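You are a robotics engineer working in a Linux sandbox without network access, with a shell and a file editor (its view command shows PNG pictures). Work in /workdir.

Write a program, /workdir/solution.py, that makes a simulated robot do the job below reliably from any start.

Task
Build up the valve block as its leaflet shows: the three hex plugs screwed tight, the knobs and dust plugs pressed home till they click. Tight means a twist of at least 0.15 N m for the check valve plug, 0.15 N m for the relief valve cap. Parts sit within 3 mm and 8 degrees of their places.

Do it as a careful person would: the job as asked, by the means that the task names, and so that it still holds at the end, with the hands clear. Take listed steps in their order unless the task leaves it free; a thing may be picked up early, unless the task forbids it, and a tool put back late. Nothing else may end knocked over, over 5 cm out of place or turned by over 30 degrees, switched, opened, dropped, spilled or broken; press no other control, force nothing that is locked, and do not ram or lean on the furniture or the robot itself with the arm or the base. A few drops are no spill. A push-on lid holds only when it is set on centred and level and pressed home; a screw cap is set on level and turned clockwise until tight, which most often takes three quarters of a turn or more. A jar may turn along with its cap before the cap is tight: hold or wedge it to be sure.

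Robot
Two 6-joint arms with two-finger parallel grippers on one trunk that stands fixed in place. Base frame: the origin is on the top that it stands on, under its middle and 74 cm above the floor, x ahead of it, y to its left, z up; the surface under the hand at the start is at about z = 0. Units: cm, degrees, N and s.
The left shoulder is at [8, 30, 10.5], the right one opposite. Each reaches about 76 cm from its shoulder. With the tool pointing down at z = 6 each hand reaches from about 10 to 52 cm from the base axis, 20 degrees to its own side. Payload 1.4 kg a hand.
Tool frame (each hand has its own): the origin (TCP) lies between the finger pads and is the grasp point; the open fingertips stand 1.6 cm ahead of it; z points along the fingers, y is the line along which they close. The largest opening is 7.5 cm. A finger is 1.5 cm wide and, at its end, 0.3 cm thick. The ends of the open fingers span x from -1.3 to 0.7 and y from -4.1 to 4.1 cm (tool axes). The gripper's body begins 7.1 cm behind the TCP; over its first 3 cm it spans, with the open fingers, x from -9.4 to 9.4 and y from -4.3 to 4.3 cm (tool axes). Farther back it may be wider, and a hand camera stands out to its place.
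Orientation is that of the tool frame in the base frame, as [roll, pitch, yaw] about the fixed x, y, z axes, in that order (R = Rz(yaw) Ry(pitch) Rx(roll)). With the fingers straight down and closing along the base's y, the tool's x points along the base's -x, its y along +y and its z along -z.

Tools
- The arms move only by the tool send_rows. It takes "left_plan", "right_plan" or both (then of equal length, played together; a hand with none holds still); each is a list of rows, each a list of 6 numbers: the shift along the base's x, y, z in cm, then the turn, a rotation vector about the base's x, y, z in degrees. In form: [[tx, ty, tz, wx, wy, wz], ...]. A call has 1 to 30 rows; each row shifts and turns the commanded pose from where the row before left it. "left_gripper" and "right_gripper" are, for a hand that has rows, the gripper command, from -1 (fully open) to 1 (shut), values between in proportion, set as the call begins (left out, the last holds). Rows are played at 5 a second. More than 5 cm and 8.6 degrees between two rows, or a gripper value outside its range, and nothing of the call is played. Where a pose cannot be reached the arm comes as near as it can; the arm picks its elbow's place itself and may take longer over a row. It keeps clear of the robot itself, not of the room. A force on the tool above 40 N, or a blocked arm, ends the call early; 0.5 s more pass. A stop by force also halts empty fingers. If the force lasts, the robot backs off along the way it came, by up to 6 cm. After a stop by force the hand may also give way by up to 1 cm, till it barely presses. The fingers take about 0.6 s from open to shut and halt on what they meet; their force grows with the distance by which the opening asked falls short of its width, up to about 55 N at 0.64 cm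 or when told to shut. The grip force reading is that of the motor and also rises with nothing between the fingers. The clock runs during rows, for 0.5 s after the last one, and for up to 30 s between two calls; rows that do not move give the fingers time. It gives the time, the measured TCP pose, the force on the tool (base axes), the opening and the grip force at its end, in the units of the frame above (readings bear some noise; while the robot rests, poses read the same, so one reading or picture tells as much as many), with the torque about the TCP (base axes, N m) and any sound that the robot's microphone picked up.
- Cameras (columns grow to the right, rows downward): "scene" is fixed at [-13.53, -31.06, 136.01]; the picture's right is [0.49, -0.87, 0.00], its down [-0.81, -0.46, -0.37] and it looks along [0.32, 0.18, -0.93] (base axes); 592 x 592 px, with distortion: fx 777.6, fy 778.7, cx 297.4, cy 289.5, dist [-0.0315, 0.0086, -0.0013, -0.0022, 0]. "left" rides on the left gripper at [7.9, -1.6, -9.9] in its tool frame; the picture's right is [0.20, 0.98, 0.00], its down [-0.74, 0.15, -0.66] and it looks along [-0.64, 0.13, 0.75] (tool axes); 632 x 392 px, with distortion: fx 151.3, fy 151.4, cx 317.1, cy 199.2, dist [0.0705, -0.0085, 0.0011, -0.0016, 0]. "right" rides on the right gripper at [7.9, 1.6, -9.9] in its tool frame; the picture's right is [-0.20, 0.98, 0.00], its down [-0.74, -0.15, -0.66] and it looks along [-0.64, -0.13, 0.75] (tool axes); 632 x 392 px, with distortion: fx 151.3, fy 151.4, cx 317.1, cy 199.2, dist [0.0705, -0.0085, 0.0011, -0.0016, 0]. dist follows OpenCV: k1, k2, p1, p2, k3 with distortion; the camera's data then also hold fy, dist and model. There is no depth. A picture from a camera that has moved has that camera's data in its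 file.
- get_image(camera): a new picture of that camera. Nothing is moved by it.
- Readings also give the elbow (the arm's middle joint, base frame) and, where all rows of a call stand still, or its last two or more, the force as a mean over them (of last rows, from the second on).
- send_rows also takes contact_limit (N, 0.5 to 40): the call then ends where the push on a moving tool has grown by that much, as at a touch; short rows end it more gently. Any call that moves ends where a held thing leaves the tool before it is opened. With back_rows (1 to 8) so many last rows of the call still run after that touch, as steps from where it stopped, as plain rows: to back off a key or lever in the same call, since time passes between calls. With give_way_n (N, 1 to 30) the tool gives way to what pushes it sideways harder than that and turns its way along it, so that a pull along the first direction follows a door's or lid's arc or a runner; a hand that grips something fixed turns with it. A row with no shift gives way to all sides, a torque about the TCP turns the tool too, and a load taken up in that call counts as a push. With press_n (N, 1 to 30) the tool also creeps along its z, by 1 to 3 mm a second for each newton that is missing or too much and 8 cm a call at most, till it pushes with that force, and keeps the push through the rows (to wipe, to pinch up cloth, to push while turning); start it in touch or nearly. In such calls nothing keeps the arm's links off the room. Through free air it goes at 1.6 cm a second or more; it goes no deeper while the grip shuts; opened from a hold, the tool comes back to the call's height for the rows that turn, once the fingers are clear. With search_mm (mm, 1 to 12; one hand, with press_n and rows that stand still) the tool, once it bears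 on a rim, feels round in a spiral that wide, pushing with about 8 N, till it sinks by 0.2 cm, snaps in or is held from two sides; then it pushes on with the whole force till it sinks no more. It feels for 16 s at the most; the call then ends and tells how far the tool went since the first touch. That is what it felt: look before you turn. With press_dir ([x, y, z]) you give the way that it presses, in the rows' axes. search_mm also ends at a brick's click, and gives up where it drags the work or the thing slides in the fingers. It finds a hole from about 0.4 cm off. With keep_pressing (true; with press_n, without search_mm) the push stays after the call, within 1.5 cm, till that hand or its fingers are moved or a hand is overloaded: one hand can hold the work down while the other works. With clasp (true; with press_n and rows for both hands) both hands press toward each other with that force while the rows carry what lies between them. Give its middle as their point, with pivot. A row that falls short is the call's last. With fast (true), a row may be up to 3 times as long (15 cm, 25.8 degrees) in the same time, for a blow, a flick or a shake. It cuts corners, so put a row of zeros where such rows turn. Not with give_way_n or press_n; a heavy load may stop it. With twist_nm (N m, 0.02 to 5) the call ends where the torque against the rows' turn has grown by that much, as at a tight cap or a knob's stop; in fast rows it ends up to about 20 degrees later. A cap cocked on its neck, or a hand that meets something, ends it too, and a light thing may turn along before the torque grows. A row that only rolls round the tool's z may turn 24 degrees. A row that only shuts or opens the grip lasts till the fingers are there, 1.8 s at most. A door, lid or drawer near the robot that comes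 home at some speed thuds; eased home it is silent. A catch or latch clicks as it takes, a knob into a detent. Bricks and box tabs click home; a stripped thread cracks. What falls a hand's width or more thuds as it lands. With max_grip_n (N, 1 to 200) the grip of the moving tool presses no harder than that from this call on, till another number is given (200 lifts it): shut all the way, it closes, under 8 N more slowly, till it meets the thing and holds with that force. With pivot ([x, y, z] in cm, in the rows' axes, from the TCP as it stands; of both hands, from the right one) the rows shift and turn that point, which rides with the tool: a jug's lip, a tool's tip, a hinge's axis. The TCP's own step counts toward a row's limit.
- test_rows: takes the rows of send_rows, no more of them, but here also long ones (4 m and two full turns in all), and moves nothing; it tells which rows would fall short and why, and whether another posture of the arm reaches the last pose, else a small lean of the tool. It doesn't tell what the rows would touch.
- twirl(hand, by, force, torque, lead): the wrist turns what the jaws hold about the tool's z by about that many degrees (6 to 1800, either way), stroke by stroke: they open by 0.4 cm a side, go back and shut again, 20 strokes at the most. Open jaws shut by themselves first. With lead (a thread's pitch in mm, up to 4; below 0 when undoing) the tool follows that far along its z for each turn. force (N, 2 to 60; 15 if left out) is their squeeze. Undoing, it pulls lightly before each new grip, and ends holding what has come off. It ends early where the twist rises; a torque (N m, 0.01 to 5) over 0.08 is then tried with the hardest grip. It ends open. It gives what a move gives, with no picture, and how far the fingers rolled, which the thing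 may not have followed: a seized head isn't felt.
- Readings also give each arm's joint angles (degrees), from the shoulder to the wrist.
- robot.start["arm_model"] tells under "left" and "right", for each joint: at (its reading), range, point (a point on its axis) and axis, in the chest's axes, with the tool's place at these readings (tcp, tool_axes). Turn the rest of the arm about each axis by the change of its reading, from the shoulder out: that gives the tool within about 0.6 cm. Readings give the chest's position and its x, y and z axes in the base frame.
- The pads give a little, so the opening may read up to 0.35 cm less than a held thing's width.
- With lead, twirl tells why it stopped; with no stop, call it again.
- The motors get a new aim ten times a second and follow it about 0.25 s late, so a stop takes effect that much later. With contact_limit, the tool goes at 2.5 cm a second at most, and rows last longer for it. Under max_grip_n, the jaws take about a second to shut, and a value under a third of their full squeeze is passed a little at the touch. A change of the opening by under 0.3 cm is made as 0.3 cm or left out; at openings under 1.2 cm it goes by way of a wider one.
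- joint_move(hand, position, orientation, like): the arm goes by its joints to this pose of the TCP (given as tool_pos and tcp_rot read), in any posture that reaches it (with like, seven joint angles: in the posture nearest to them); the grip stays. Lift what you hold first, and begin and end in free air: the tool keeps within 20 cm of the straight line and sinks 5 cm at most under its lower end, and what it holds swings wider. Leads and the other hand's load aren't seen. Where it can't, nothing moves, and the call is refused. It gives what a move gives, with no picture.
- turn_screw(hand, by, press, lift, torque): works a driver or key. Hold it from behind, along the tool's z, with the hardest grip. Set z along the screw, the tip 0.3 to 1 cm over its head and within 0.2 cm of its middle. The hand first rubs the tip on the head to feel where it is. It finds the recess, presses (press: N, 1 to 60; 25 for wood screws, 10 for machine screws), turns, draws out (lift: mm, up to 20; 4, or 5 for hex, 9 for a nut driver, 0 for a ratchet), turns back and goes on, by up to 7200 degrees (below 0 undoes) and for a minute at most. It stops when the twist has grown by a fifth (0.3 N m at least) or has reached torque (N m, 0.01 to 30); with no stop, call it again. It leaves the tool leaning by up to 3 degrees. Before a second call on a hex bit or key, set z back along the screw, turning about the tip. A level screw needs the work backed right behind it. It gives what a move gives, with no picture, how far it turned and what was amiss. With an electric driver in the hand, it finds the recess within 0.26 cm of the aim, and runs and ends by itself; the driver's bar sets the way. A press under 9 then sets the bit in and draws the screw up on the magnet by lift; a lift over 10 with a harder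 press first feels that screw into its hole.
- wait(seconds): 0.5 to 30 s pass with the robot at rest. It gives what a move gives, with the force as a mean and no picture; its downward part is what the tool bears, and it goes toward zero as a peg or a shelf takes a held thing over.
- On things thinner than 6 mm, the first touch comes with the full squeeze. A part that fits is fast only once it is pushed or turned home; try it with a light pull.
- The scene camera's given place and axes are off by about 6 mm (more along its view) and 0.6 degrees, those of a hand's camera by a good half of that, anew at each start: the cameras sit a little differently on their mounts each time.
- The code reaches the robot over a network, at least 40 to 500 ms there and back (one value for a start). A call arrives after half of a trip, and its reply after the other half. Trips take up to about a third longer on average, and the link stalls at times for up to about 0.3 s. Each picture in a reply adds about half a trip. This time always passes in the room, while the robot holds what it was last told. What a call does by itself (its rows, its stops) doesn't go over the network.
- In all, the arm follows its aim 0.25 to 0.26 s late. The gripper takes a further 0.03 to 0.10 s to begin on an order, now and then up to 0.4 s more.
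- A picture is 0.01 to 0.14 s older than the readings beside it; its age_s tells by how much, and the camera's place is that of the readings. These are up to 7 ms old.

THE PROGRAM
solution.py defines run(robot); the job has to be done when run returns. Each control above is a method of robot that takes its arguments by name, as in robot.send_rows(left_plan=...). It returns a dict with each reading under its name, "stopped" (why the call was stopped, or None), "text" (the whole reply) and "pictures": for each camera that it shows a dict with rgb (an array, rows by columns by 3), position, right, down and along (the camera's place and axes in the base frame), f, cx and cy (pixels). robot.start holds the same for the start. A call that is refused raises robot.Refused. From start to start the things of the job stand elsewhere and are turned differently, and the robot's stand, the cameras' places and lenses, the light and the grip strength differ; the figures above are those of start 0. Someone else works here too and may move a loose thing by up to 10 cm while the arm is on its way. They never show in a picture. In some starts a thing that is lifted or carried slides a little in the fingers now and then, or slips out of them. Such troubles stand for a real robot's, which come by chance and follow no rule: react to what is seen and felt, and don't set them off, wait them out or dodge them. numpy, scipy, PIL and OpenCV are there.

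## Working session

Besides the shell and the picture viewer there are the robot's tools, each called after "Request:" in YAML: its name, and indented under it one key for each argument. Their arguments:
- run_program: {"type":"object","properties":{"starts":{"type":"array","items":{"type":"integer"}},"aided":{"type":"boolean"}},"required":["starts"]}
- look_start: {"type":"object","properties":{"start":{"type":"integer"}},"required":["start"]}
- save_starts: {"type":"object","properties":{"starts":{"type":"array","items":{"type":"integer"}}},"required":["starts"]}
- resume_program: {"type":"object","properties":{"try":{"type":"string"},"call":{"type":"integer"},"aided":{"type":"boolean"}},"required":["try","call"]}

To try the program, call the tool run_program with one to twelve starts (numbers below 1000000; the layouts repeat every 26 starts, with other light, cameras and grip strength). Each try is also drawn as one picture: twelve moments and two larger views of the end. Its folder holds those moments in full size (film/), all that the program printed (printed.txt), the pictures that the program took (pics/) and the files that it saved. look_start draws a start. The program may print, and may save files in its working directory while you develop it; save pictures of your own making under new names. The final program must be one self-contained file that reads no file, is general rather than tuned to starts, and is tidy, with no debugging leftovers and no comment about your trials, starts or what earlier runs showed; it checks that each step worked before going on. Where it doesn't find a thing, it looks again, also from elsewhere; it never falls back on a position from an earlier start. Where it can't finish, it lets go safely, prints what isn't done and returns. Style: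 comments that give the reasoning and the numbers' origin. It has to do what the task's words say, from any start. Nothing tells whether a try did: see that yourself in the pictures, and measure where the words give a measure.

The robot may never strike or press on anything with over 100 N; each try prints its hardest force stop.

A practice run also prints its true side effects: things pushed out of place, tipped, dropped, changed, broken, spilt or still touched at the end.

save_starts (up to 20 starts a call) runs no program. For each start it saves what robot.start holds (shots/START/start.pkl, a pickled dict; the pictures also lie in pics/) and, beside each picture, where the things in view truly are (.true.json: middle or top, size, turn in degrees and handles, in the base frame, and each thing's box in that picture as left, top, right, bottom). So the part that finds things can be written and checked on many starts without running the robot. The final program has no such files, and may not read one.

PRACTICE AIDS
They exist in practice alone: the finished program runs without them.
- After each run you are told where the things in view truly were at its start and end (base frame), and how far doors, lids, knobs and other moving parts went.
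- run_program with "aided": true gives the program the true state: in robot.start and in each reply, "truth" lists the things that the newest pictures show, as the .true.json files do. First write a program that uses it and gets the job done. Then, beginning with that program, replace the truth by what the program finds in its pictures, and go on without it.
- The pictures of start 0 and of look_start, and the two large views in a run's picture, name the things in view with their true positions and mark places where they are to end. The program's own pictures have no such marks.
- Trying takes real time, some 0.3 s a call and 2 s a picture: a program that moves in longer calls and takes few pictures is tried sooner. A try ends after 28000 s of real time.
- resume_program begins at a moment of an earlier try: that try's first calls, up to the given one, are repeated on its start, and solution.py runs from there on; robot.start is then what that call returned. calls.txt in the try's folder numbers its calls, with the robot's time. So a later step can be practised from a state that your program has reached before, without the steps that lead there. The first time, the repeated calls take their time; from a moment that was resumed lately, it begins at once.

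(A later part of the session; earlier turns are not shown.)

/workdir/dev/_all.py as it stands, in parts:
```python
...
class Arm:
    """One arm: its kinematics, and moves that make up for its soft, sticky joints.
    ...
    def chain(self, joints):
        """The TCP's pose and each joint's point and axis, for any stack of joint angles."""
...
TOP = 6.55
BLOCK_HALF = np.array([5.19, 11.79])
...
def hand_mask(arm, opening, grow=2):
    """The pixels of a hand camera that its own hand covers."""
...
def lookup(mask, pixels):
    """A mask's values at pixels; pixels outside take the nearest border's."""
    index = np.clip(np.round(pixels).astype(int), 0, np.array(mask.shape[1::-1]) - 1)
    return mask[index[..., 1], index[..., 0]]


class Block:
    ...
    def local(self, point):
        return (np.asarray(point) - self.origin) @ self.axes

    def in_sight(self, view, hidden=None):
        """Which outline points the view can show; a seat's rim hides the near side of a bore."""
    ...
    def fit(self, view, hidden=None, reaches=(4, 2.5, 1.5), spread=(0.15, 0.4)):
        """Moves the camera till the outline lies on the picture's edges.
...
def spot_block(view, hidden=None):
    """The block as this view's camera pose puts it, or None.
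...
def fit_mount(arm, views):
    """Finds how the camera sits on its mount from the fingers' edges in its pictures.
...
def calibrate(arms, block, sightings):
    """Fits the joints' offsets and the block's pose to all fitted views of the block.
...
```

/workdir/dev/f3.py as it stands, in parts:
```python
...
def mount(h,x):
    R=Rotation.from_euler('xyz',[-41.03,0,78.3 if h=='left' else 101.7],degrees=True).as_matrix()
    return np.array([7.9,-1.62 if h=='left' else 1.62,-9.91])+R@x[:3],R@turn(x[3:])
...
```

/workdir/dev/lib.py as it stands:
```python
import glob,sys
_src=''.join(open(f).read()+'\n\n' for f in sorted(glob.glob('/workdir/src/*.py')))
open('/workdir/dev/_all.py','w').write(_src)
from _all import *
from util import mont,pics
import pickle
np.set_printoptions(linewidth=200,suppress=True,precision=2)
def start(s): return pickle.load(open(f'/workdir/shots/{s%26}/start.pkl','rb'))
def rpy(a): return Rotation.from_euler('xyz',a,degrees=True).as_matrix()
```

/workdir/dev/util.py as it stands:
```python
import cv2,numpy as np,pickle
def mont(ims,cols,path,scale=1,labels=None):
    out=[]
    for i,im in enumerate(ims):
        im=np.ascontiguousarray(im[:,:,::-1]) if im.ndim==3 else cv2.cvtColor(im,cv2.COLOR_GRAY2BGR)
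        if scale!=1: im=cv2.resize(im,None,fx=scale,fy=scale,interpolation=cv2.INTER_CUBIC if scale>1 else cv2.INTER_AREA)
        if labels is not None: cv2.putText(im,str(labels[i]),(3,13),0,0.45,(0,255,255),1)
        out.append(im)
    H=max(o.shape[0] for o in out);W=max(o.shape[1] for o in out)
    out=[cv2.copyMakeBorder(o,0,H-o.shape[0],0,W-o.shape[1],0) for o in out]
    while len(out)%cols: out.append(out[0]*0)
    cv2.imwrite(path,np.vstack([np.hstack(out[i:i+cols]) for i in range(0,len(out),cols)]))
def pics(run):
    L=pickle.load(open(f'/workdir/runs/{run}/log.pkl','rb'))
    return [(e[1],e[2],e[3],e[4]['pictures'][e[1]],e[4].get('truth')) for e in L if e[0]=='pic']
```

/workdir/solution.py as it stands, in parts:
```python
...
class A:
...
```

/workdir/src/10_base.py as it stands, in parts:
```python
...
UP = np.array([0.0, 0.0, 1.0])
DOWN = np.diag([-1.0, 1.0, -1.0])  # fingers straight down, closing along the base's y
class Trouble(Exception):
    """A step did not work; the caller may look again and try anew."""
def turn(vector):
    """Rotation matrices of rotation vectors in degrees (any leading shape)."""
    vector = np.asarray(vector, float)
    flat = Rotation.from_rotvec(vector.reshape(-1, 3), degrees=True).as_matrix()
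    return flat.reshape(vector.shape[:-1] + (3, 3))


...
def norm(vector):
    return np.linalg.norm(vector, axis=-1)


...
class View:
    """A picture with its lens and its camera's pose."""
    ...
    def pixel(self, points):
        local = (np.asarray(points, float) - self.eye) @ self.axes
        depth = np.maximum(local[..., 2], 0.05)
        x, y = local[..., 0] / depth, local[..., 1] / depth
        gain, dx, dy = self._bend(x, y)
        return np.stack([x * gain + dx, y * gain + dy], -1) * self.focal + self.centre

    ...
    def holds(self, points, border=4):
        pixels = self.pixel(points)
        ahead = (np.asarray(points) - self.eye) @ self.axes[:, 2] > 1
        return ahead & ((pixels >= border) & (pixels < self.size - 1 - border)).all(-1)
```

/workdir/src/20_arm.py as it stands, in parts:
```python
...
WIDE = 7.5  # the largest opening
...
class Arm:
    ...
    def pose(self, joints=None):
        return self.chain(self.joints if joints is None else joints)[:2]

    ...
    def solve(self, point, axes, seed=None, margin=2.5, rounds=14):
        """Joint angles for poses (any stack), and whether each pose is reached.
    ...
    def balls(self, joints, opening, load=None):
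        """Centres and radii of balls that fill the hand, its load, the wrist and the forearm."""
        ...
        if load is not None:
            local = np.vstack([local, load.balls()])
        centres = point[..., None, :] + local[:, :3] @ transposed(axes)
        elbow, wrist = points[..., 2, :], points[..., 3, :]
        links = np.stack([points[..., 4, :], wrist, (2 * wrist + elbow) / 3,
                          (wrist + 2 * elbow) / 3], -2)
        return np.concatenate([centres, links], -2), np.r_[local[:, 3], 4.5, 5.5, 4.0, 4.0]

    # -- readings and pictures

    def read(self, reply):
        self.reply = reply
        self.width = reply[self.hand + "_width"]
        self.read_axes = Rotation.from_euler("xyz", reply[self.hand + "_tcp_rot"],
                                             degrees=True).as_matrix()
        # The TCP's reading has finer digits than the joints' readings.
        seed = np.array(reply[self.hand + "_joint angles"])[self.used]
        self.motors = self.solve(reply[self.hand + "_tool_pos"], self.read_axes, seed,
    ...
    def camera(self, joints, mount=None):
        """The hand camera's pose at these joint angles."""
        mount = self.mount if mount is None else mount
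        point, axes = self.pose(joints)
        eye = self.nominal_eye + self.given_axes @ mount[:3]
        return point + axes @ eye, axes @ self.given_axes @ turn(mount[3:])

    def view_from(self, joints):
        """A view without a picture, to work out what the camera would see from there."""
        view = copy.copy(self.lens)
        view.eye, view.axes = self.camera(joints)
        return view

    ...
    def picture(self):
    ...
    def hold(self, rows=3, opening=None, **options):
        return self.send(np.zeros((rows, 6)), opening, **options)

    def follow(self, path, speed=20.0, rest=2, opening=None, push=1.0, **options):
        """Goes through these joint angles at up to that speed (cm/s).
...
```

View /workdir/start0/pics/000_scene.png

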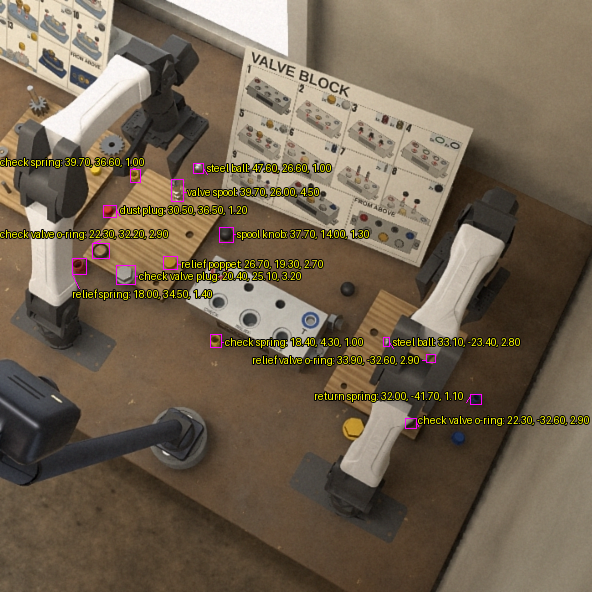

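```bash
cd /workdir; cat runs/008_start17/solution.py; cat runs/008_start17/calls.txt | head; ls runs/008_start17 runs/006_start0/pics | head -40; cat shots/0/pics/000_scene.true.json | head -60
```

```text
import numpy as np
from scipy.spatial.transform import Rotation as Rot
def rotv(v): return Rot.from_rotvec(v,degrees=True).as_matrix()
def rpy(a): return Rot.from_euler('xyz',a,degrees=True).as_matrix()
def logr(R): return Rot.from_matrix(R).as_rotvec(degrees=True)
DOWN=np.diag([-1.,1,-1])
class Chain:
    def __init__(s,start,hand):
        m=start['arm_model'][hand]; keep=[i for i,r in enumerate(m['range']) if r[1]>r[0]]
        s.keep=keep
        s.q0=np.array(m['at'])[keep]; s.lim=np.array(m['range'])[keep]
        o=np.array(start['chest position'])
        s.pt=np.array(m['point'])[keep]+o; ax=np.array(m['axis'])[keep]; s.ax=ax/np.linalg.norm(ax,axis=1)[:,None]
        s.tcp=np.array(m['tcp'])+o; s.R0=Rot.from_matrix(np.array(m['tool_axes']).T).as_matrix()
    def fk(s,q,full=False):
        R=np.eye(3); t=np.zeros(3); P=[];A=[]
        for i in range(6):
            P.append(R@s.pt[i]+t); A.append(R@s.ax[i])
            Q=rotv(s.ax[i]*(q[i]-s.q0[i])); t=t+R@(s.pt[i]-Q@s.pt[i]); R=R@Q
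        p=R@s.tcp+t
        return (p,R@s.R0,np.array(P),np.array(A)) if full else (p,R@s.R0)
    def ik(s,p,R,q=None,margin=0):
        q=s.q0.copy() if q is None else np.array(q,float)
        for it in range(60):
            pp,RR,P,A=s.fk(q,True)
            e=np.r_[p-pp,np.radians(logr(R@RR.T))*15]
            if np.linalg.norm(e)<0.01: break
            J=np.vstack([np.cross(A,pp-P).T,A.T*15])
            d=np.degrees(np.linalg.solve(J.T@J+0.3*np.eye(6),J.T@e))
            d*=min(1,20/np.abs(d).max())
            q=np.clip(q+d,s.lim[:,0]+margin,s.lim[:,1]-margin)
        return q,np.linalg.norm(e)
import pickle
class A:
    def __init__(s,robot,hand,log):
        s.r=robot;s.h=hand;s.log=log;s.c=Chain(robot.start,hand)
        s.p=np.array(robot.start[hand+'_tool_pos']);s.R=rpy(robot.start[hand+'_tcp_rot']);s.last=robot.start
    def go(s,p,R,hold=2,step=4,**k):
        p=np.array(p,float)
        q,e=s.c.ik(p,R,np.array(s.last[s.h+'_joint angles'])[s.c.keep])
        if e>0.05: print('unreach',s.h,p,e); return None
        w=logr(R@s.R.T); n=int(max(1,np.ceil(np.linalg.norm(p-s.p)/step),np.ceil(np.linalg.norm(w)/8)))
        rows=[list(map(float,np.r_[(p-s.p)/n,w/n]))]*n+[[0]*6]*hold
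        s.p=p;s.R=R
        return s.send(rows,**k)
    def send(s,rows,grip=None,**k):
        k[s.h+'_plan']=rows
        if grip is not None: k[s.h+'_gripper']=grip
        r=s.r.send_rows(**k); s.last=r
        s.log.append(('move',s.h,s.p.copy(),s.R.copy(),r))
        if r['stopped'] or 'reach' in r['text']: print(s.h,r['stopped'],[l for l in r['text'].split('\n') if 'reach' in l])
        return r
    def pic(s,tag='',cam=None):
        r=s.r.get_image(camera=cam or s.h)
        s.log.append(('pic',cam or s.h,tag,s.last,r)); return r
def down(yaw,pitch=0,roll=0): return rotv([0,0,yaw])@rotv([0,pitch,0])@rotv([roll,0,0])@DOWN
def run(robot):
    log=[]
    L=A(robot,'left',log)
    c=np.array(robot.start['pictures']['scene']['position'])
    p=np.array([27,46,17.]); d=(p-c)/np.linalg.norm(p-c)
    z=np.array([0,0,-1.]); z=z-d*(z@d); z/=np.linalg.norm(z)
    y=-d; R0=np.c_[np.cross(y,z),y,z]
    L.go([32,34,15],down(0))
    for roll in (0,-45,-90,-135):
      for g in (-1,0.4,1):
        if L.go(p,R0@rotv([0,0,roll]),hold=6,grip=g): L.pic('g',cam='scene')
    pickle.dump(log,open('log.pkl','wb'))
1 1.6 s send_rows
2 4.4 s send_rows
3 4.4 s get_image
4 6.9 s send_rows
5 6.9 s get_image
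6 9.2 s send_rows
7 9.3 s get_image
8 12.3 s send_rows
9 12.3 s get_image
10 14.8 s send_rows
runs/006_start0/pics:
000_left.json
000_left.png
000_right.json
000_right.png
000_scene.json
000_scene.png
004_left.json
004_left.png
007_left.json
007_left.png
009_left.json
009_left.png
012_left.json
012_left.png
014_left.json
014_left.png
017_left.json
017_left.png
019_left.json
019_left.png
022_left.json
022_left.png
024_left.json
024_left.png
027_left.json
027_left.png
029_left.json
029_left.png
032_left.json
032_left.png
034_left.json
034_left.png
037_left.json
037_left.png
043_right.json
043_right.png
046_right.json
046_right.png
048_right.json
{"time_s": 0.0, "things": [{"name": "steel ball", "centre": [47.6, 26.6, 1.0], "size": [1.9, 1.9, 1.9], "yaw": 126.0, "tilt": 0, "foot_top_z": [0.0, 1.9], "box": [193, 163, 203, 173]}, {"name": "check spring", "centre": [39.7, 36.6, 1.0], "size": [1.8, 1.7, 2.0], "yaw": -165.0, "tilt": 0, "foot_top_z": [0.0, 2.0], "box": [130, 169, 140, 182]}, {"name": "check valve o-ring", "centre": [22.3, 32.2, 2.9], "size": [3.3, 3.3, 0.6], "yaw": -90.0, "tilt": 0, "foot_top_z": [2.6, 3.2], "box": [92, 243, 109, 258]}, {"name": "return spring", "centre": [32.5, 8.5, 1.1], "size": [1.4, 1.4, 2.2], "yaw": 88.0, "tilt": 0, "foot_top_z": [0.0, 2.2]}, {"name": "valve spool", "centre": [39.7, 26.0, 4.5], "size": [1.6, 1.6, 7.7], "yaw": -90.0, "tilt": 0, "foot_top_z": [0.6, 8.3], "box": [171, 179, 183, 201]}, {"name": "steel ball", "centre": [33.1, -23.4, 2.8], "size": [1.9, 1.9, 1.9], "yaw": 1.0, "tilt": 0, "foot_top_z": [1.8, 3.7], "box": [383, 337, 389, 346]}, {"name": "check spring", "centre": [18.4, 4.3, 1.0], "size": [1.8, 1.7, 2.0], "yaw": 58.0, "tilt": 0, "foot_top_z": [0.0, 2.0], "box": [210, 334, 221, 347]}, {"name": "check valve o-ring", "centre":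 [22.3, -32.6, 2.9], "size": [3.3, 3.3, 0.6], "yaw": -90.0, "tilt": 0, "foot_top_z": [2.6, 3.2], "box": [405, 418, 416, 428]}, {"name": "return spring", "centre": [32.0, -41.7, 1.1], "size": [1.4, 1.4, 2.2], "yaw": 22.0, "tilt": 0, "foot_top_z": [0.0, 2.2], "box": [470, 394, 481, 404]}, {"name": "valve spool", "centre": [39.7, -26.4, 4.5], "size": [1.6, 1.6, 7.7], "yaw": -90.0, "tilt": 0, "foot_top_z": [0.6, 8.3]}, {"name": "relief poppet", "centre": [26.7, 19.3, 2.7], "size": [2.3, 2.3, 1.8], "yaw": -86.0, "tilt": 0, "foot_top_z": [1.8, 3.6], "box": [163, 256, 177, 269]}, {"name": "relief spring", "centre": [18.0, 34.5, 1.4], "size": [2.2, 2.1, 2.7], "yaw": -23.0, "tilt": 0, "foot_top_z": [0.0, 2.7], "box": [72, 258, 86, 274]}, {"name": "relief valve o-ring", "centre": [33.9, -32.6, 2.9], "size": [3.7, 3.7, 0.6], "yaw": -90.0, "tilt": 0, "foot_top_z": [2.6, 3.2], "box": [426, 354, 435, 362]}, {"name": "check valve plug", "centre": [20.4, 25.1, 3.2], "size": [3.6, 3.5, 2.7], "yaw": -30.0, "tilt": 0, "foot_top_z": [1.8, 4.5], "box": [116, 265, 135, 284]}, {"name": "spool knob", "centre": [37.7, 14.0, 1.3], "size": [2.8, 2.8, 2.5], "yaw": -94.0, "tilt": 0, "foot_top_z": [0.0, 2.5], "box": [219, 227, 233, 242]}, {"name": "dust plug", "centre": [30.5, 36.5, 1.2], "size": [2.4, 2.3, 2.3], "yaw": -164.0, "tilt": 0, "foot_top_z": [0.0, 2.3], "box": [103, 205, 116, 217]}]}
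```

```bash
cd /workdir/dev; df -h /workdir | tail -1; cat > a.py <<'E'
from lib import *
S=[1,4,5,9,13,17,20,24]
mont([start(s)['pictures']['scene']['rgb'] for s in S],4,'../v/a.png',.75,S)
E
python a.py; cat ../runs/006_start0/calls.txt | head -12; ls ../runs/006_start0/pics | head -14
```

```text
/dev/vda        252G  1.7G   80G   3% /
1 1.7 s send_rows
2 5.7 s send_rows
3 6.0 s get_image
4 11.0 s send_rows
5 11.2 s get_image
6 14.8 s send_rows
7 15.0 s get_image
8 17.7 s send_rows
9 18.0 s get_image
10 20.8 s send_rows
11 21.0 s get_image
12 24.8 s send_rows
000_left.json
000_left.png
000_right.json
000_right.png
000_scene.json
000_scene.png
004_left.json
004_left.png
007_left.json
007_left.png
009_left.json
009_left.png
012_left.json
012_left.png
```

View /workdir/v/a.png

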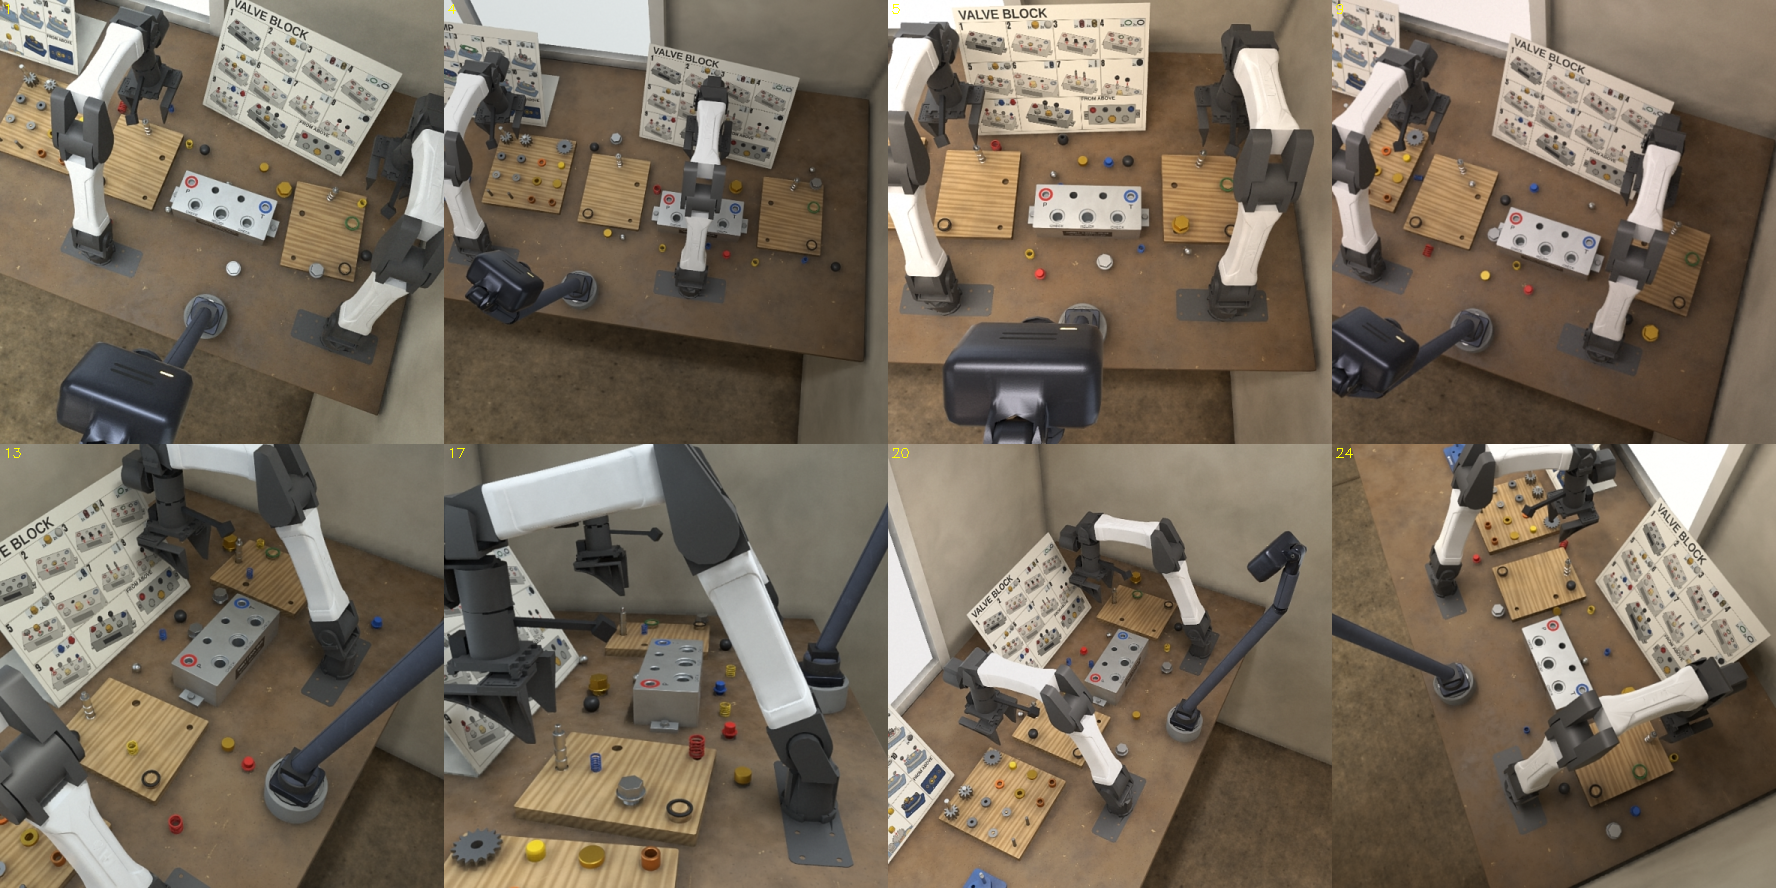

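```bash
cd /workdir/dev; cat > a.py <<'E'
from lib import *
P=pics('006_start0'); im=cv2.imread('../runs/006_start0/pics/004_left.png')[:,:,::-1]
print(np.abs(im.astype(int)-P[0][3]['rgb']).max(), {k:v for k,v in P[0][3].items() if k!='rgb'})
class F: pass
f=F(); f.start=start(0); a=Arm(f,'left'); print(a.limits.T,a.rest,a.points,a.spindles,sep='\n')
for q in ([0,25,75,80,89,0],[30,-10,100,85,89,0],[30,-30,110,85,89,0],[30,-20,120,80,89,0],[30,-40,130,85,89,0]):
    p,R,P,_=a.chain(np.array(q,float)); print(q,p,R[:,2],P[2],P[3])
E
python a.py; cat ../runs/006_start0/pics/004_left.json
```

```text
0 {'position': array([29.17, 20.16, 19.07]), 'right': array([ 0.99,  0.15, -0.04]), 'down': array([ 0.14, -0.69,  0.71]), 'along': array([ 0.08, -0.71, -0.7 ]), 'f': 151.3, 'cx': 317.1, 'cy': 199.2, 'fy': 151.4, 'dist': array([ 0.07, -0.01,  0.  , -0.  ,  0.  ]), 'model': 'radial', 'age_s': 0.028}
[[-148.  -88.    2.  -88.    2. -118.]
 [ 173.  118.  175.   88.  178.  118.]]
[ 0.48 24.74 76.18 79.22 89.26  0.83]
[[ 6.02 29.99  6.4 ]
 [ 8.02 29.97 10.49]
 [19.07 29.88 34.47]
 [44.26 29.67 35.72]
 [48.19 29.64 28.31]
 [44.23 29.62 24.79]]
[[ 0.    0.   -1.  ]
 [ 0.01  1.    0.  ]
 [ 0.01  1.    0.  ]
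 [ 0.01  1.    0.  ]
 [ 1.   -0.01 -0.  ]
 [ 0.    0.01  1.  ]]
[0, 25, 75, 80, 89, 0] [39.95 29.7  12.05] [ 0.   -0.02 -1.  ] [19.18 29.99 34.42] [44.35 29.99 36.07]
[30, -10, 100, 85, 89, 0] [22.87 19.93 18.18] [ 0.07 -0.06 -1.  ] [ 3.78 31.28 36.49] [25.   19.03 42.49]
[30, -30, 110, 85, 89, 0] [17.87 22.82 19.18] [ 0.22 -0.14 -0.97] [-3.68 35.59 33.36] [16.31 24.05 43.52]
[30, -20, 120, 80, 89, 0] [17.77 22.87 12.94] [-0.01 -0.02 -1.  ] [-0.07 33.5  35.3 ] [21.73 20.92 36.96]
[30, -40, 130, 85, 89, 0] [12.14 26.12 12.4 ] [ 0.07 -0.06 -1.  ] [-6.95 37.48 30.72] [14.27 25.23 36.72]
{"position": [29.17, 20.16, 19.07], "right": [0.9872, 0.1537, -0.041], "down": [0.1371, -0.6912, 0.7095], "along": [0.0808, -0.7061, -0.7035], "f": 151.3, "cx": 317.1, "cy": 199.2, "fy": 151.4, "dist": [0.0705, -0.0085, 0.0011, -0.0016, 0], "model": "radial", "age_s": 0.028}
```

```bash
cd /workdir; cat > src/50_room.py <<'E'
# ---------------------------------------------------------------------------------------------
# What the hands must keep clear of, and ways round it
# ---------------------------------------------------------------------------------------------

TRAY_TOP = 1.8


def box_distance(points, centre, axes, half):
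    beyond = np.abs((points - centre) @ axes) - half
    return norm(np.maximum(beyond, 0)) + np.minimum(beyond.max(-1), 0)


def rod_distance(points, centre, axis, radius, half):
    along = (points - centre) @ axis
    aside = norm(points - centre - along[..., None] * axis) - radius
    along = np.abs(along) - half
    return (np.hypot(np.maximum(aside, 0), np.maximum(along, 0))
            + np.minimum(np.maximum(aside, along), 0))


class Room:
    """The bench with all that stands on it, as boxes and rods."""

    def __init__(self, arms):
        self.arms = arms
        self.block = None
        self.trays = []  # (centre, axes, half sizes)
        self.parts = []
        self.surveyed = False
        # Until the leaflet is found, it is taken to be as near as it could stand.
        self.leaflets = [self.board(43.0, 0.0, 0.0, 120.0)]
        self.random = np.random.default_rng(0)

    @staticmethod
    def board(x, y, heading, half_width):
        """A leaflet on its stand, by the middle of its foot. It leans back by 18 degrees."""
        axes = turn([0, 0, heading]) @ turn([0, 18, 0])
        half = np.array([5.0, half_width, 20.0])
        return np.array([x, y, 0]) + axes @ [half[0], 0, half[2] - 4], axes, half

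    def boxes(self):
        boxes = self.trays + self.leaflets
        if not self.surveyed:  # nothing on the bench is taller than a spool in its tray
            boxes = boxes + [(np.zeros(3), np.eye(3), np.array([99, 199, 8.3]))]
        if self.block is not None:
            middle, axes = self.block.origin, self.block.axes
            boxes = boxes + [
                (middle * [1, 1, 0], axes, np.r_[BLOCK_HALF, TOP]),
                (middle * [1, 1, 0], axes, np.array([2.1, BLOCK_HALF[1] + 2.6, 0.8])),  # its feet
                (middle + [0, -69, 0], np.eye(3), np.array([99, 20, 99]))]  # the bench's end wall
        return boxes

    def rods(self, skip=()):
        rods = [(np.zeros(3), UP, 5.0, 4.5), (np.array([-1.0, 0, 0]), UP, 3.0, 60.0)]  # the mast
        rods += [(arm.base, UP, 5.0, 13.5) for arm in self.arms]
        for part in self.parts:
            if part not in skip:
                rods += part.rods()
        return rods

    def clearance(self, arm, joints, opening, load=None, skip=(), far=None):
        """The least gap between the arm at these joint angles (any stack) and anything else.

        The leaflet, the wall and the robot itself are known less well and count as nearer.
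        """
        centres, radii = arm.balls(joints, opening, load)
        gap = centres[..., 2].copy()
        for box in self.boxes():
            gap = np.minimum(gap, box_distance(centres, *box) - (0.7 if box[2][2] > 15 else 0))
        low, high = centres.reshape(-1, 3).min(0) - 12, centres.reshape(-1, 3).max(0) + 12
        for rod in self.rods(skip):
            if (low[:2] < rod[0][:2]).all() and (rod[0][:2] < high[:2]).all():
                gap = np.minimum(gap, rod_distance(centres, *rod))
        gap = (gap - radii).min(-1)
        points = arm.chain(joints)[2]
        shoulder, elbow = points[..., 1, None, :], points[..., 2, None, :]
        hand, hand_radii = centres[..., :-4, :], radii[:-4]
        share = np.clip(((hand - shoulder) * (elbow - shoulder)).sum(-1)
                        / norm(elbow - shoulder) ** 2, 0, 1)[..., None]
        gap = np.minimum(gap, (norm(hand - shoulder - share * (elbow - shoulder))
                               - hand_radii - 4.5).min(-1))
        for other in self.arms:
            if other is not arm:
                for centre, radius in zip(*other.bulk()):
                    gap = np.minimum(gap, (norm(centres - centre) - radii - radius - 1.5).min(-1))
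        return gap

    def route(self, arm, goal, opening, margin=1.5):
        """Joint angles to pass on the way to a goal.

        The shortest way through a net of random postures; a link is checked only once a
        shortest way uses it.
        """
        start = arm.joints

        def gaps(joints):
            return self.clearance(arm, joints, opening, arm.load)

        def length(first, second):
            return norm((first - second) * [0.6, 0.6, 0.5, 0.3, 0.3, 0.15])

        ends = gaps(np.array([start, goal]))

        def passable(first, second):
            count = int(length(first, second) / 1.2) + 2
            joints = first + np.linspace(0, 1, count)[:, None] * (second - first)
            # Near either end the arm may be as close to things as it is there.
            needed = np.minimum.reduce([np.full(count, margin)] + [
                gap - 0.15 + 0.12 * length(joints, end) for gap, end in zip(ends, (start, goal))])
            return (gaps(joints) >= needed).all()

        if passable(start, goal):
            return goal[None]
        for scatter in (0.6, 1.2, 2.0):
            vias = start + self.random.uniform(-0.4, 1.4, (300, 1)).clip(0, 1) * (goal - start)
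            vias = vias + self.random.normal(size=(300, 6)) * scatter * [8, 14, 14, 12, 8, 12]
            vias = np.clip(vias, *(arm.limits.T + arm.offsets + [[3], [-3]]))
            nodes = np.vstack([start, goal, vias[gaps(vias) > margin + 0.3][:70]])
            cost = length(nodes[:, None], nodes) + 4
            checked = np.zeros(cost.shape, bool)
            for _ in range(120):
                before = dijkstra(cost, indices=1, return_predecessors=True)[1]
                if before[0] < 0:
                    break
                way = [0]
                while way[-1] != 1:
                    way.append(before[way[-1]])
                for i, j in zip(way, way[1:]):
                    if not checked[i, j] and not passable(nodes[i], nodes[j]):
                        cost[i, j] = cost[j, i] = 0
                        break
                    checked[i, j] = checked[j, i] = True
                else:
                    return nodes[way[1:]]
        raise Trouble("there is no clear way")
E
python - <<'E'
import re
p='src/10_base.py'; s=open(p).read()
s=s.replace("from scipy.spatial.transform","from scipy.sparse.csgraph import dijkstra\nfrom scipy.spatial.transform")
open(p,'w').write(s)
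p='src/20_arm.py'; s=open(p).read()
s=s.replace('''    # -- readings and pictures
''','''    def bulk(self):
        """A few big balls round the whole arm as it stands, for the other arm to avoid."""
        point, axes, points, _ = self.chain(self.joints)
        hand = point + np.array([[-1, 0, -2], [-5, 0, -7], [-4.4, 0, -14], [7, 0, -10.5]]) @ axes.T
        share = np.linspace(0, 1, 4)[:, None]
        links = [points[i] + share * (points[i + 1] - points[i]) for i in (1, 2)]
        return np.vstack([hand] + links), np.r_[5.5, 6.5, 5, 3, np.full(8, 5.0)]

    # -- readings and pictures
''')
open(p,'w').write(s)
E
cat > src/60_look.py <<'E'
# ---------------------------------------------------------------------------------------------
# Getting about and getting one's bearings
# ---------------------------------------------------------------------------------------------


def aimed(heading, tilt=0.0, roll=0.0):
    """Tool axes: turned about the vertical, the fingertips tilted away from the hand's camera."""
    heading, tilt, roll = (np.asarray(angle, float)[..., None] for angle in (heading, tilt, roll))
    return turn(heading * UP) @ turn(tilt * [0, -1, 0]) @ turn(roll * [1, 0, 0]) @ DOWN


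class Bench:
    """The two arms in their room: how they get about, and how they find out where they are."""

    def __init__(self, robot):
        self.robot = robot
        self.arms = [Arm(robot, "left"), Arm(robot, "right")]
        self.room = Room(self.arms)
        self.sightings = []
        self.views = []
        self.able = []  # the arms that are calibrated

    @property
    def block(self):
        return self.room.block

    def park(self, arm):
        """Folds an arm over its own foot, out of the other's way."""
        goal = np.array([-18.0 * arm.side - 12, -25, 100, 84, 90, 0])
        if np.abs(arm.joints - goal).max() > 6:
            arm.follow(self.room.route(arm, goal, arm.width), speed=25, rest=1)

    def travel(self, arm, goal, opening=None, rest=4):
        for other in self.arms:
            if other is not arm:
                self.park(other)
        path = self.room.route(arm, goal, max(arm.width, opening or 0))
        reply = arm.follow(path, speed=15 if arm.load else 25, rest=rest, opening=opening)
        if reply["stopped"] or np.abs(arm.joints - goal).max() > 4:
            raise Trouble(f"the {arm.hand} arm did not get there: {reply['stopped']}")

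    def lookouts(self, arm, low, high, count=500):
        """Random postures in free air, with the TCP over that part of the bench."""
        random = self.room.random
        points = np.c_[random.uniform(low, high, (count, 2)), random.uniform(12, 16, count)]
        outward = np.degrees(np.arctan2(*(points - arm.base).T[1::-1]))
        axes = turn(outward[:, None] * UP) @ turn(random.uniform(0, 30, (count, 1)) * [0, -1, 0])
        axes = axes @ aimed(random.uniform(-105, 105, count), 0, random.uniform(-8, 8, count))
        joints, reached = arm.solve(points, axes)
        joints = joints[reached]
        return joints[self.room.clearance(arm, joints, WIDE) > 1.5] if len(joints) else joints

    def sight(self, view, reaches=(4, 2.5, 1.5), spread=(0.15, 0.4)):
        """Fits a hand's view to the block, and learns from it. None if the block is not seen."""
        hidden = hand_mask(view.arm, view.opening)
        fitted, agree, share = self.block.fit(view, hidden, reaches, spread)
        if agree < 60 or share < 0.5:
            return None
        self.sightings.append((view.arm, view.motors, self.block.local(fitted.eye),
                               self.block.axes.T @ fitted.axes))
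        return fitted

    def find_mount(self, arm):
        views = []
        for opening in (WIDE, 0.0, 2.8):
            arm.hold(5, opening)
            views.append(arm.picture())
        fit_mount(arm, views)

    def calibrate_arm(self, arm):
        """Looks at the block from six unlike postures and fits the joints' offsets to that."""
        middle = self.block.origin[:2]
        postures = self.lookouts(arm, middle - [16, 22], middle + [12, 22], 900)
        hidden = hand_mask(arm, WIDE)
        worth = np.array([self.block.in_sight(view, hidden).sum()
                          / max(norm(view.eye - self.block.origin), 17) ** 2
                          for view in map(arm.view_from, postures)])
        if (worth > 0.2).sum() < 6:
            return False
        postures = postures[worth >= max(0.2, np.sort(worth)[-40:][0])]
        visited, good = [arm.joints], 0
        for _ in range(12):
            apart = np.min([norm((postures - joints) * [1, 1, 1, 1, 1, 0.4])
                            for joints in visited], axis=0)
            goal = postures[apart.argmax() if good else apart.argmin() if len(visited) == 1
                            else self.room.random.integers(len(postures))]
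            visited.append(goal)
            self.travel(arm, goal, WIDE)
            view = arm.picture()
            self.views.append(view)
            if not (good and self.sight(view, (7, 5, 3, 2, 1.5), (0.5, 1.0))):
                found = spot_block(view, hidden)
                if found is None:
                    continue
                block, fitted = found
                self.sightings.append((arm, view.motors, block.local(fitted.eye),
                                       block.axes.T @ fitted.axes))
            calibrate(self.arms, self.block, self.sightings)
            good += 1
            if good == 6:
                break
        return good >= 3

    def bearings(self):
        found = spot_block(View(self.robot.start["pictures"]["scene"]))
        self.room.block = found[0]
        for arm in sorted(self.arms, key=lambda arm: norm(arm.base - self.block.origin)):
            self.find_mount(arm)
            if self.calibrate_arm(arm):
                self.able.append(arm)
        for view in self.views:
            view.eye, view.axes = view.arm.camera(view.motors + view.arm.offsets)

    def ground_seen(self, view, cells):
        """Which cells of the bench a view shows from near enough and steeply enough."""
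        way = cells - view.eye
        good = view.holds(cells, 12) & (norm(way) < 33) & (-way[:, 2] > 0.55 * norm(way))
        if "mask" not in view.arm.__dict__:
            view.arm.mask = hand_mask(view.arm, WIDE, 8)
        good &= lookup(view.arm.mask, view.pixel(cells)) == 0
        for share in (0.3, 0.65, 1.0):  # the block may be in the way
            point = cells - way * share * (TOP - cells[:, 2:]) / -way[:, 2:]
            good &= (np.abs(self.block.local(point)[:, :2]) > BLOCK_HALF + 0.2).any(1)
        return good

    def survey(self):
        x, y = np.meshgrid(np.arange(5, 52, 1.5), np.arange(-46, 43, 1.5) + self.block.origin[1])
        cells = np.c_[x.ravel(), y.ravel(), np.ones(x.size)]
        cells = cells[(np.abs(self.block.local(cells)[:, :2]) > BLOCK_HALF + 0.8).any(1)]
        for arm in self.arms:
            cells = cells[norm(cells - arm.base) > 6]
        unseen = np.ones(len(cells), bool)
        for view in self.views:
            unseen &= ~self.ground_seen(view, cells)
        for arm in self.able[::-1]:
            for other in self.arms:
                if other is not arm:
                    self.park(other)
            low, high = cells[:, :2].min(0), cells[:, :2].max(0)
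            postures = self.lookouts(arm, low, high, 1500)
            views = [arm.view_from(joints) for joints in postures]
            for view in views:
                view.arm = arm
            sees = np.array([self.ground_seen(view, cells) for view in views])
            own = np.array([norm(cells - other.base) for other in self.able]).argmin(0) \
                == self.able.index(arm)
            while True:
                gain = (sees & unseen & own).sum(1)
                if gain.max() < 3:
                    break
                best = (gain / (norm(postures - arm.joints) + 300)).argmax()
                self.travel(arm, postures[best], WIDE)
                view = arm.picture()
                view.arm = arm
                self.views.append(view)
                unseen &= ~(self.ground_seen(view, cells) | sees[best])
        return unseen.sum(), len(cells)
E
cat > dev/harness.py <<'E'
# ---- dev harness (not part of the final program)
import pickle as _pickle, traceback as _tb, time as _time, os as _os
np.set_printoptions(linewidth=200,suppress=True,precision=2)
_LOG=[]; _NOTES=[]; _STATE={'calls':0,'pics':0,'truth':None,'time':0}
def note(*a):
    _NOTES.append(f"[{_STATE['calls']} p{_STATE['pics']} {_STATE['time']:.0f}s] "+' '.join(str(np.round(x,2)) if isinstance(x,(float,np.floating,np.ndarray)) else str(x) for x in a))
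class Recorder:
    def __init__(s,r): s._r=r; s.start=r.start; s.Refused=r.Refused
    def __getattr__(s,name):
        if name.startswith('_'): raise AttributeError(name)
        f=getattr(s._r,name)
        def call(**k):
            r=f(**k); _STATE['calls']+=1
            q=dict(r); q['pictures']={c:{a:b for a,b in p.items() if a!='rgb'} for c,p in r.get('pictures',{}).items()}
            if name=='get_image': _STATE['pics']+=1
            if r.get('truth'): _STATE['truth']=r['truth']
            _STATE['time']=r.get('time',_STATE['time']) or _STATE['time']
            _LOG.append((name,k,q)); return r
        return call
_VIEWS=[]
_picture=Arm.picture
def _pic(self):
    v=_picture(self); v.number=_STATE['pics']
    _VIEWS.append(dict(number=v.number,call=_STATE['calls'],hand=self.hand,motors=v.motors.copy(),opening=v.opening,offsets=self.offsets.copy(),mount=self.mount.copy(),eye=v.eye.copy(),axes=v.axes.copy(),truth=_LOG[-1][2].get('truth')))
    return v
Arm.picture=_pic
_EXTRA={}
def _finish(robot):
    st={k:v for k,v in robot.start.items()}
    _pickle.dump(dict(start=st,log=_LOG,views=_VIEWS,extra=_EXTRA),open('log.pkl','wb'))
    open('notes.txt','w').write('\n'.join(_NOTES)+'\n')
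def run(robot):
    r=Recorder(robot); t=_time.process_time()
    try: _main(r)
    except Exception: print(_tb.format_exc()[-1500:]); note(_tb.format_exc())
    print('calls',_STATE['calls'],'pics',_STATE['pics'],'cpu',round(_time.process_time()-t))
    _finish(robot)
E
cat > build.sh <<'E'
#!/bin/bash
# usage: build.sh [dev/expN.py]   (no argument: final program)
cd /workdir
python - "$@" <<'P'
import glob,sys
s='\n\n'.join(open(f).read() for f in sorted(glob.glob('src/*.py')))
if len(sys.argv)>1:
    s=s.replace('def run(robot)','def _run(robot)')+'\n\n'+open('dev/harness.py').read()+'\n\n'+''.join(open(f).read()+'\n' for f in sys.argv[1:])
open('solution.py','w').write(s)
compile(s,'solution.py','exec')
P
E
chmod +x build.sh
cat > dev/e1.py <<'E'
def _main(robot):
    b=Bench(robot)
    try:
        b.bearings(); note('cal',b.block.origin,b.block.heading,[a.offsets for a in b.able],len(b.sightings))
        print(b.block.origin,b.block.heading,[a.offsets for a in b.able],len(b.sightings),b.survey())
    finally:
        _EXTRA.update(block=(*b.block.origin[:2],b.block.heading),offsets={a.hand:a.offsets for a in b.arms},mount={a.hand:a.mount for a in b.arms})
E
./build.sh dev/e1.py && echo ok
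cat > dev/fake.py <<'E'
# kinematic fake robot for catching code errors offline (pictures are start pictures)
from lib import *
class Fake:
    class Refused(Exception): pass
    def __init__(s,n):
        s.start=start(n); s.arms={h:Arm(s,h) for h in('left','right')}; s.r={k:v for k,v in s.start.items() if k!='pictures'}; s.n=0
    def send_rows(s,**k):
        s.n+=1
        for h,a in s.arms.items():
            if h+'_plan' not in k: continue
            p,R=a.pose(); q=a.motors
            for row in k[h+'_plan']:
                assert norm(np.array(row[:3]))<=5 and norm(np.array(row[3:]))<=8.6
                p=p+row[:3]; R=turn(row[3:])@R; q,ok=a.solve(p,R,q,margin=0)
            a.motors=q; p,R=a.pose()
            s.r.update({h+'_tool_pos':p,h+'_tcp_rot':Rotation.from_matrix(R).as_euler('xyz',degrees=True),h+'_joint angles':np.insert(q,2,0)})
            if h+'_gripper' in k: s.r[h+'_width']=3.75*(1-k[h+'_gripper'])
        s.r.update(stopped=None,text=''); return dict(s.r)
    def get_image(s,camera):
        p=dict(s.start['pictures'][camera]); a=s.arms[camera]; e,A=a.camera(a.motors); p.update(position=e,right=A[:,0],down=A[:,1],along=A[:,2])
        return {'pictures':{camera:p}}
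E
cd dev; cat > a.py <<'E'
from fake import *
import time
for n in (0,4,13):
    f=Fake(n); b=Bench(f); b.room.block=spot_block(View(f.start['pictures']['scene']))[0]; t=time.time()
    for a in b.arms: print(b.calibrate_arm(a),f.n,time.time()-t)
    b.able=b.arms[n==4:]; b.views=[]; print(b.survey(),len(b.views),f.n,time.time()-t)
E
python a.py
```

```text
ok
False 15 3.6381406784057617
False 31 4.290736436843872
(np.int64(3), 1718) 12 45 5.535233497619629
False 15 3.317650318145752
False 28 5.548116445541382
(np.int64(3), 1751) 13 43 8.661355257034302
False 14 4.3234944343566895
False 27 6.584324598312378
(np.int64(6), 1751) 12 40 7.882684946060181
```

Request:
run_program:
  starts: [0,4,12]
  aided: true

```text
start 0: the program ran to its end; ended at 68 s after 30 calls; force stops 0; side effects: none; picture: runs/009_start0/film.png
truly, at the start (base frame, cm): steel ball middle [47.6, 26.6, 1.0], turned 126.0 degrees; check spring middle [39.7, 36.6, 1.0], turned -165.0 degrees; check valve o-ring middle [22.3, 32.2, 2.9], turned -90.0 degrees; return spring middle [32.5, 8.5, 1.1], turned 88.0 degrees; valve spool middle [39.7, 26.0, 4.5], turned -90.0 degrees; steel ball middle [33.1, -23.4, 2.8], turned 1.0 degrees; check spring middle [18.4, 4.3, 1.0], turned 58.0 degrees; check valve o-ring middle [22.3, -32.6, 2.9], turned -90.0 degrees; return spring middle [32.0, -41.7, 1.1], turned 22.0 degrees; valve spool middle [39.7, -26.4, 4.5], turned -90.0 degrees; relief poppet middle [26.7, 19.3, 2.7], turned -86.0 degrees; relief spring middle [18.0, 34.5, 1.4], turned -23.0 degrees; relief valve o-ring middle [33.9, -32.6, 2.9], turned -90.0 degrees; check valve plug middle [20.4, 25.1, 3.2], turned -30.0 degrees; spool knob middle [37.7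, 14.0, 1.3], turned -94.0 degrees; dust plug middle [30.5, 36.5, 1.2], turned -164.0 degrees
truly, at the end (base frame, cm): steel ball middle [47.6, 26.6, 1.0], turned 126.0 degrees; check spring middle [39.7, 36.6, 1.0], turned -165.0 degrees; check valve o-ring middle [22.3, 32.2, 2.9], turned -90.0 degrees; valve spool middle [39.7, 26.0, 4.5], turned -90.0 degrees; steel ball middle [33.1, -23.4, 2.8], turned 1.0 degrees; check spring middle [18.4, 4.3, 1.0], turned 58.0 degrees; check valve o-ring middle [22.3, -32.6, 2.9], turned -90.0 degrees; return spring middle [32.0, -41.7, 1.1], turned 22.0 degrees; valve spool middle [39.7, -26.4, 4.5], turned -90.0 degrees; relief poppet middle [26.7, 19.3, 2.7], turned -86.0 degrees; relief spring middle [18.0, 34.5, 1.4], turned -23.0 degrees; relief valve o-ring middle [33.9, -32.6, 2.9], turned -90.0 degrees; check valve plug middle [20.4, 25.1, 3.2], turned -30.0 degrees; spool knob middle [37.7, 14.0, 1.3], turned -94.0 degrees; dust plug middle [30.5, 36.5, 1.2], turned -164.0 degrees; check valve plug middle [32.2, -13.5, 1.7], turned -151.0 degrees
Traceback (most recent call last):
  File "solution.py", line 1025, in run
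    try: _main(r)
         ~~~~~^^^
  File "solution.py", line 1034, in _main
    b.bearings(); note('cal',b.block.origin,b.block.heading,[a.offsets for a in b.able],len(b.sightings))
    ~~~~~~~~~~^^
  File "solution.py", line 941, in bearings
    if self.calibrate_arm(arm):
       ~~~~~~~~~~~~~~~~~~^^^^^
  File "solution.py", line 920, in calibrate_arm
    self.travel(arm, goal, WIDE)
    ~~~~~~~~~~~^^^^^^^^^^^^^^^^^
  File "solution.py", line 872, in travel
    raise Trouble(f"the {arm.hand} arm did not get there: {reply['stopped']}")
<run_path>.Trouble: the left arm did not get there: None

calls 30 pics 13 cpu 2

start 4: the program ran to its end; ended at 138 s after 60 calls; force stops 0; side effects: none; picture: runs/009_start4/film.png
truly, at the start (base frame, cm): steel ball middle [17.2, -8.9, 1.0], turned -122.0 degrees; check spring middle [15.7, -20.7, 1.0], turned -62.0 degrees; check valve o-ring middle [22.3, 2.2, 2.9], turned -90.0 degrees; return spring middle [18.2, -33.6, 1.1], turned -79.0 degrees; valve spool middle [39.7, -4.0, 4.5], turned -90.0 degrees; steel ball middle [46.9, -61.9, 1.0], turned -157.0 degrees; check spring middle [15.4, -47.4, 1.0], turned -9.0 degrees; check valve o-ring middle [22.3, -62.6, 2.9], turned -90.0 degrees; return spring middle [18.1, -61.3, 1.1], turned -88.0 degrees; valve spool middle [39.7, -56.4, 4.5], turned -90.0 degrees; relief poppet middle [17.7, -4.4, 0.9], turned 70.0 degrees; relief spring middle [33.3, -16.4, 1.4], turned 11.0 degrees; relief valve o-ring middle [33.9, -62.6, 2.9], turned -90.0 degrees; check valve plug middle [48.2, -1.2, 1.4], turned 49.0 degrees; spool knob middle [44.6, 5.0, 1.4], turned -75.0 degrees; dust plug middle [16.5, -39.1, 1.2], turned 170.0 degrees
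truly, at the end (base frame, cm): steel ball middle [17.2, -8.9, 1.0], turned -122.0 degrees; check spring middle [15.7, -20.7, 1.0], turned -62.0 degrees; check valve o-ring middle [22.3, 2.2, 2.9], turned -90.0 degrees; return spring middle [18.2, -33.6, 1.1], turned -79.0 degrees; valve spool middle [39.7, -4.0, 4.5], turned -90.0 degrees; steel ball middle [46.9, -61.9, 1.0], turned -157.0 degrees; check spring middle [15.4, -47.4, 1.0], turned -9.0 degrees; check valve o-ring middle [22.3, -62.6, 2.9], turned -90.0 degrees; return spring middle [18.1, -61.3, 1.1], turned -88.0 degrees; valve spool middle [39.7, -56.4, 4.5], turned -90.0 degrees; relief poppet middle [17.7, -4.4, 0.9], turned 70.0 degrees; relief spring middle [33.3, -16.4, 1.4], turned 11.0 degrees; relief valve o-ring middle [33.9, -62.6, 2.9], turned -90.0 degrees; check valve plug middle [48.2, -1.2, 1.4], turned 49.0 degrees; spool knob middle [44.6, 5.0, 1.4], turned -75.0 degrees; dust plug middle [16.5, -39.1, 1.2], turned 170.0 degrees
[ 26.44 -30.36   6.55] -0.24887474012638722 [array([ 0.82, -0.18, -0.62, -0.23,  1.71, -0.76]), array([ 1.13,  0.22, -0.54, -1.19,  2.91,  3.22])] 12 (np.int64(5), 1750)
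calls 60 pics 28 cpu 4

start 12: the program ran to its end; ended at 131 s after 57 calls; force stops 0; side effects: none; picture: runs/009_start12/film.png
truly, at the start (base frame, cm): steel ball middle [17.5, -10.1, 1.0], turned -26.0 degrees; check spring middle [17.3, 1.0, 1.0], turned 171.0 degrees; return spring middle [39.9, 19.9, 2.9], turned -4.0 degrees; valve spool middle [40.2, 15.2, 4.5], turned -93.0 degrees; steel ball middle [36.6, -37.4, 2.8], turned 103.0 degrees; check valve o-ring middle [23.2, -44.3, 2.9], turned -88.0 degrees; valve spool middle [40.4, -37.6, 4.5], turned -88.0 degrees; relief poppet middle [34.3, -17.0, 0.9], turned 23.0 degrees; relief spring middle [41.2, 1.0, 1.4], turned 110.0 degrees; relief valve o-ring middle [34.8, -44.0, 2.9], turned -88.0 degrees; check valve plug middle [41.9, 28.1, 1.7], turned -162.0 degrees; spool knob middle [14.3, 21.0, 1.3], turned 47.0 degrees; dust plug middle [39.3, -21.7, 1.2], turned 150.0 degrees; check valve plug middle [30.4, -37.5, 3.2], turned 68.0 degrees; spool knob middle [47.4, -47.1, 1.3], turned -120.0 degrees; dust plug middle [35.8, -1.2, 1.2], turned 91.0 degrees
truly, at the end (base frame, cm): steel ball middle [17.5, -10.1, 1.0], turned -26.0 degrees; check spring middle [17.3, 1.0, 1.0], turned 171.0 degrees; check valve o-ring middle [23.1, 22.2, 2.9], turned -93.0 degrees; return spring middle [39.9, 19.9, 2.9], turned -4.0 degrees; valve spool middle [40.2, 15.2, 4.5], turned -93.0 degrees; steel ball middle [36.6, -37.4, 2.8], turned 103.0 degrees; check spring middle [23.3, -25.2, 1.0], turned 158.0 degrees; check valve o-ring middle [23.2, -44.3, 2.9], turned -88.0 degrees; return spring middle [15.7, -46.6, 1.1], turned -79.0 degrees; valve spool middle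 [40.4, -37.6, 4.5], turned -88.0 degrees; relief poppet middle [34.3, -17.0, 0.9], turned 23.0 degrees; relief spring middle [41.2, 1.0, 1.4], turned 110.0 degrees; relief valve o-ring middle [34.8, -44.0, 2.9], turned -88.0 degrees; check valve plug middle [41.9, 28.1, 1.7], turned -162.0 degrees; dust plug middle [39.3, -21.7, 1.2], turned 150.0 degrees; check valve plug middle [30.4, -37.5, 3.2], turned 68.0 degrees
[ 26.14 -10.06   6.55] -0.11886752367725846 [array([-0.65, -0.42, -0.25,  1.05, -1.93, -1.  ]), array([ 0.31,  0.02, -0.19,  0.23,  1.34,  1.01])] 12 (np.int64(4), 1723)
calls 57 pics 26 cpu 4
```

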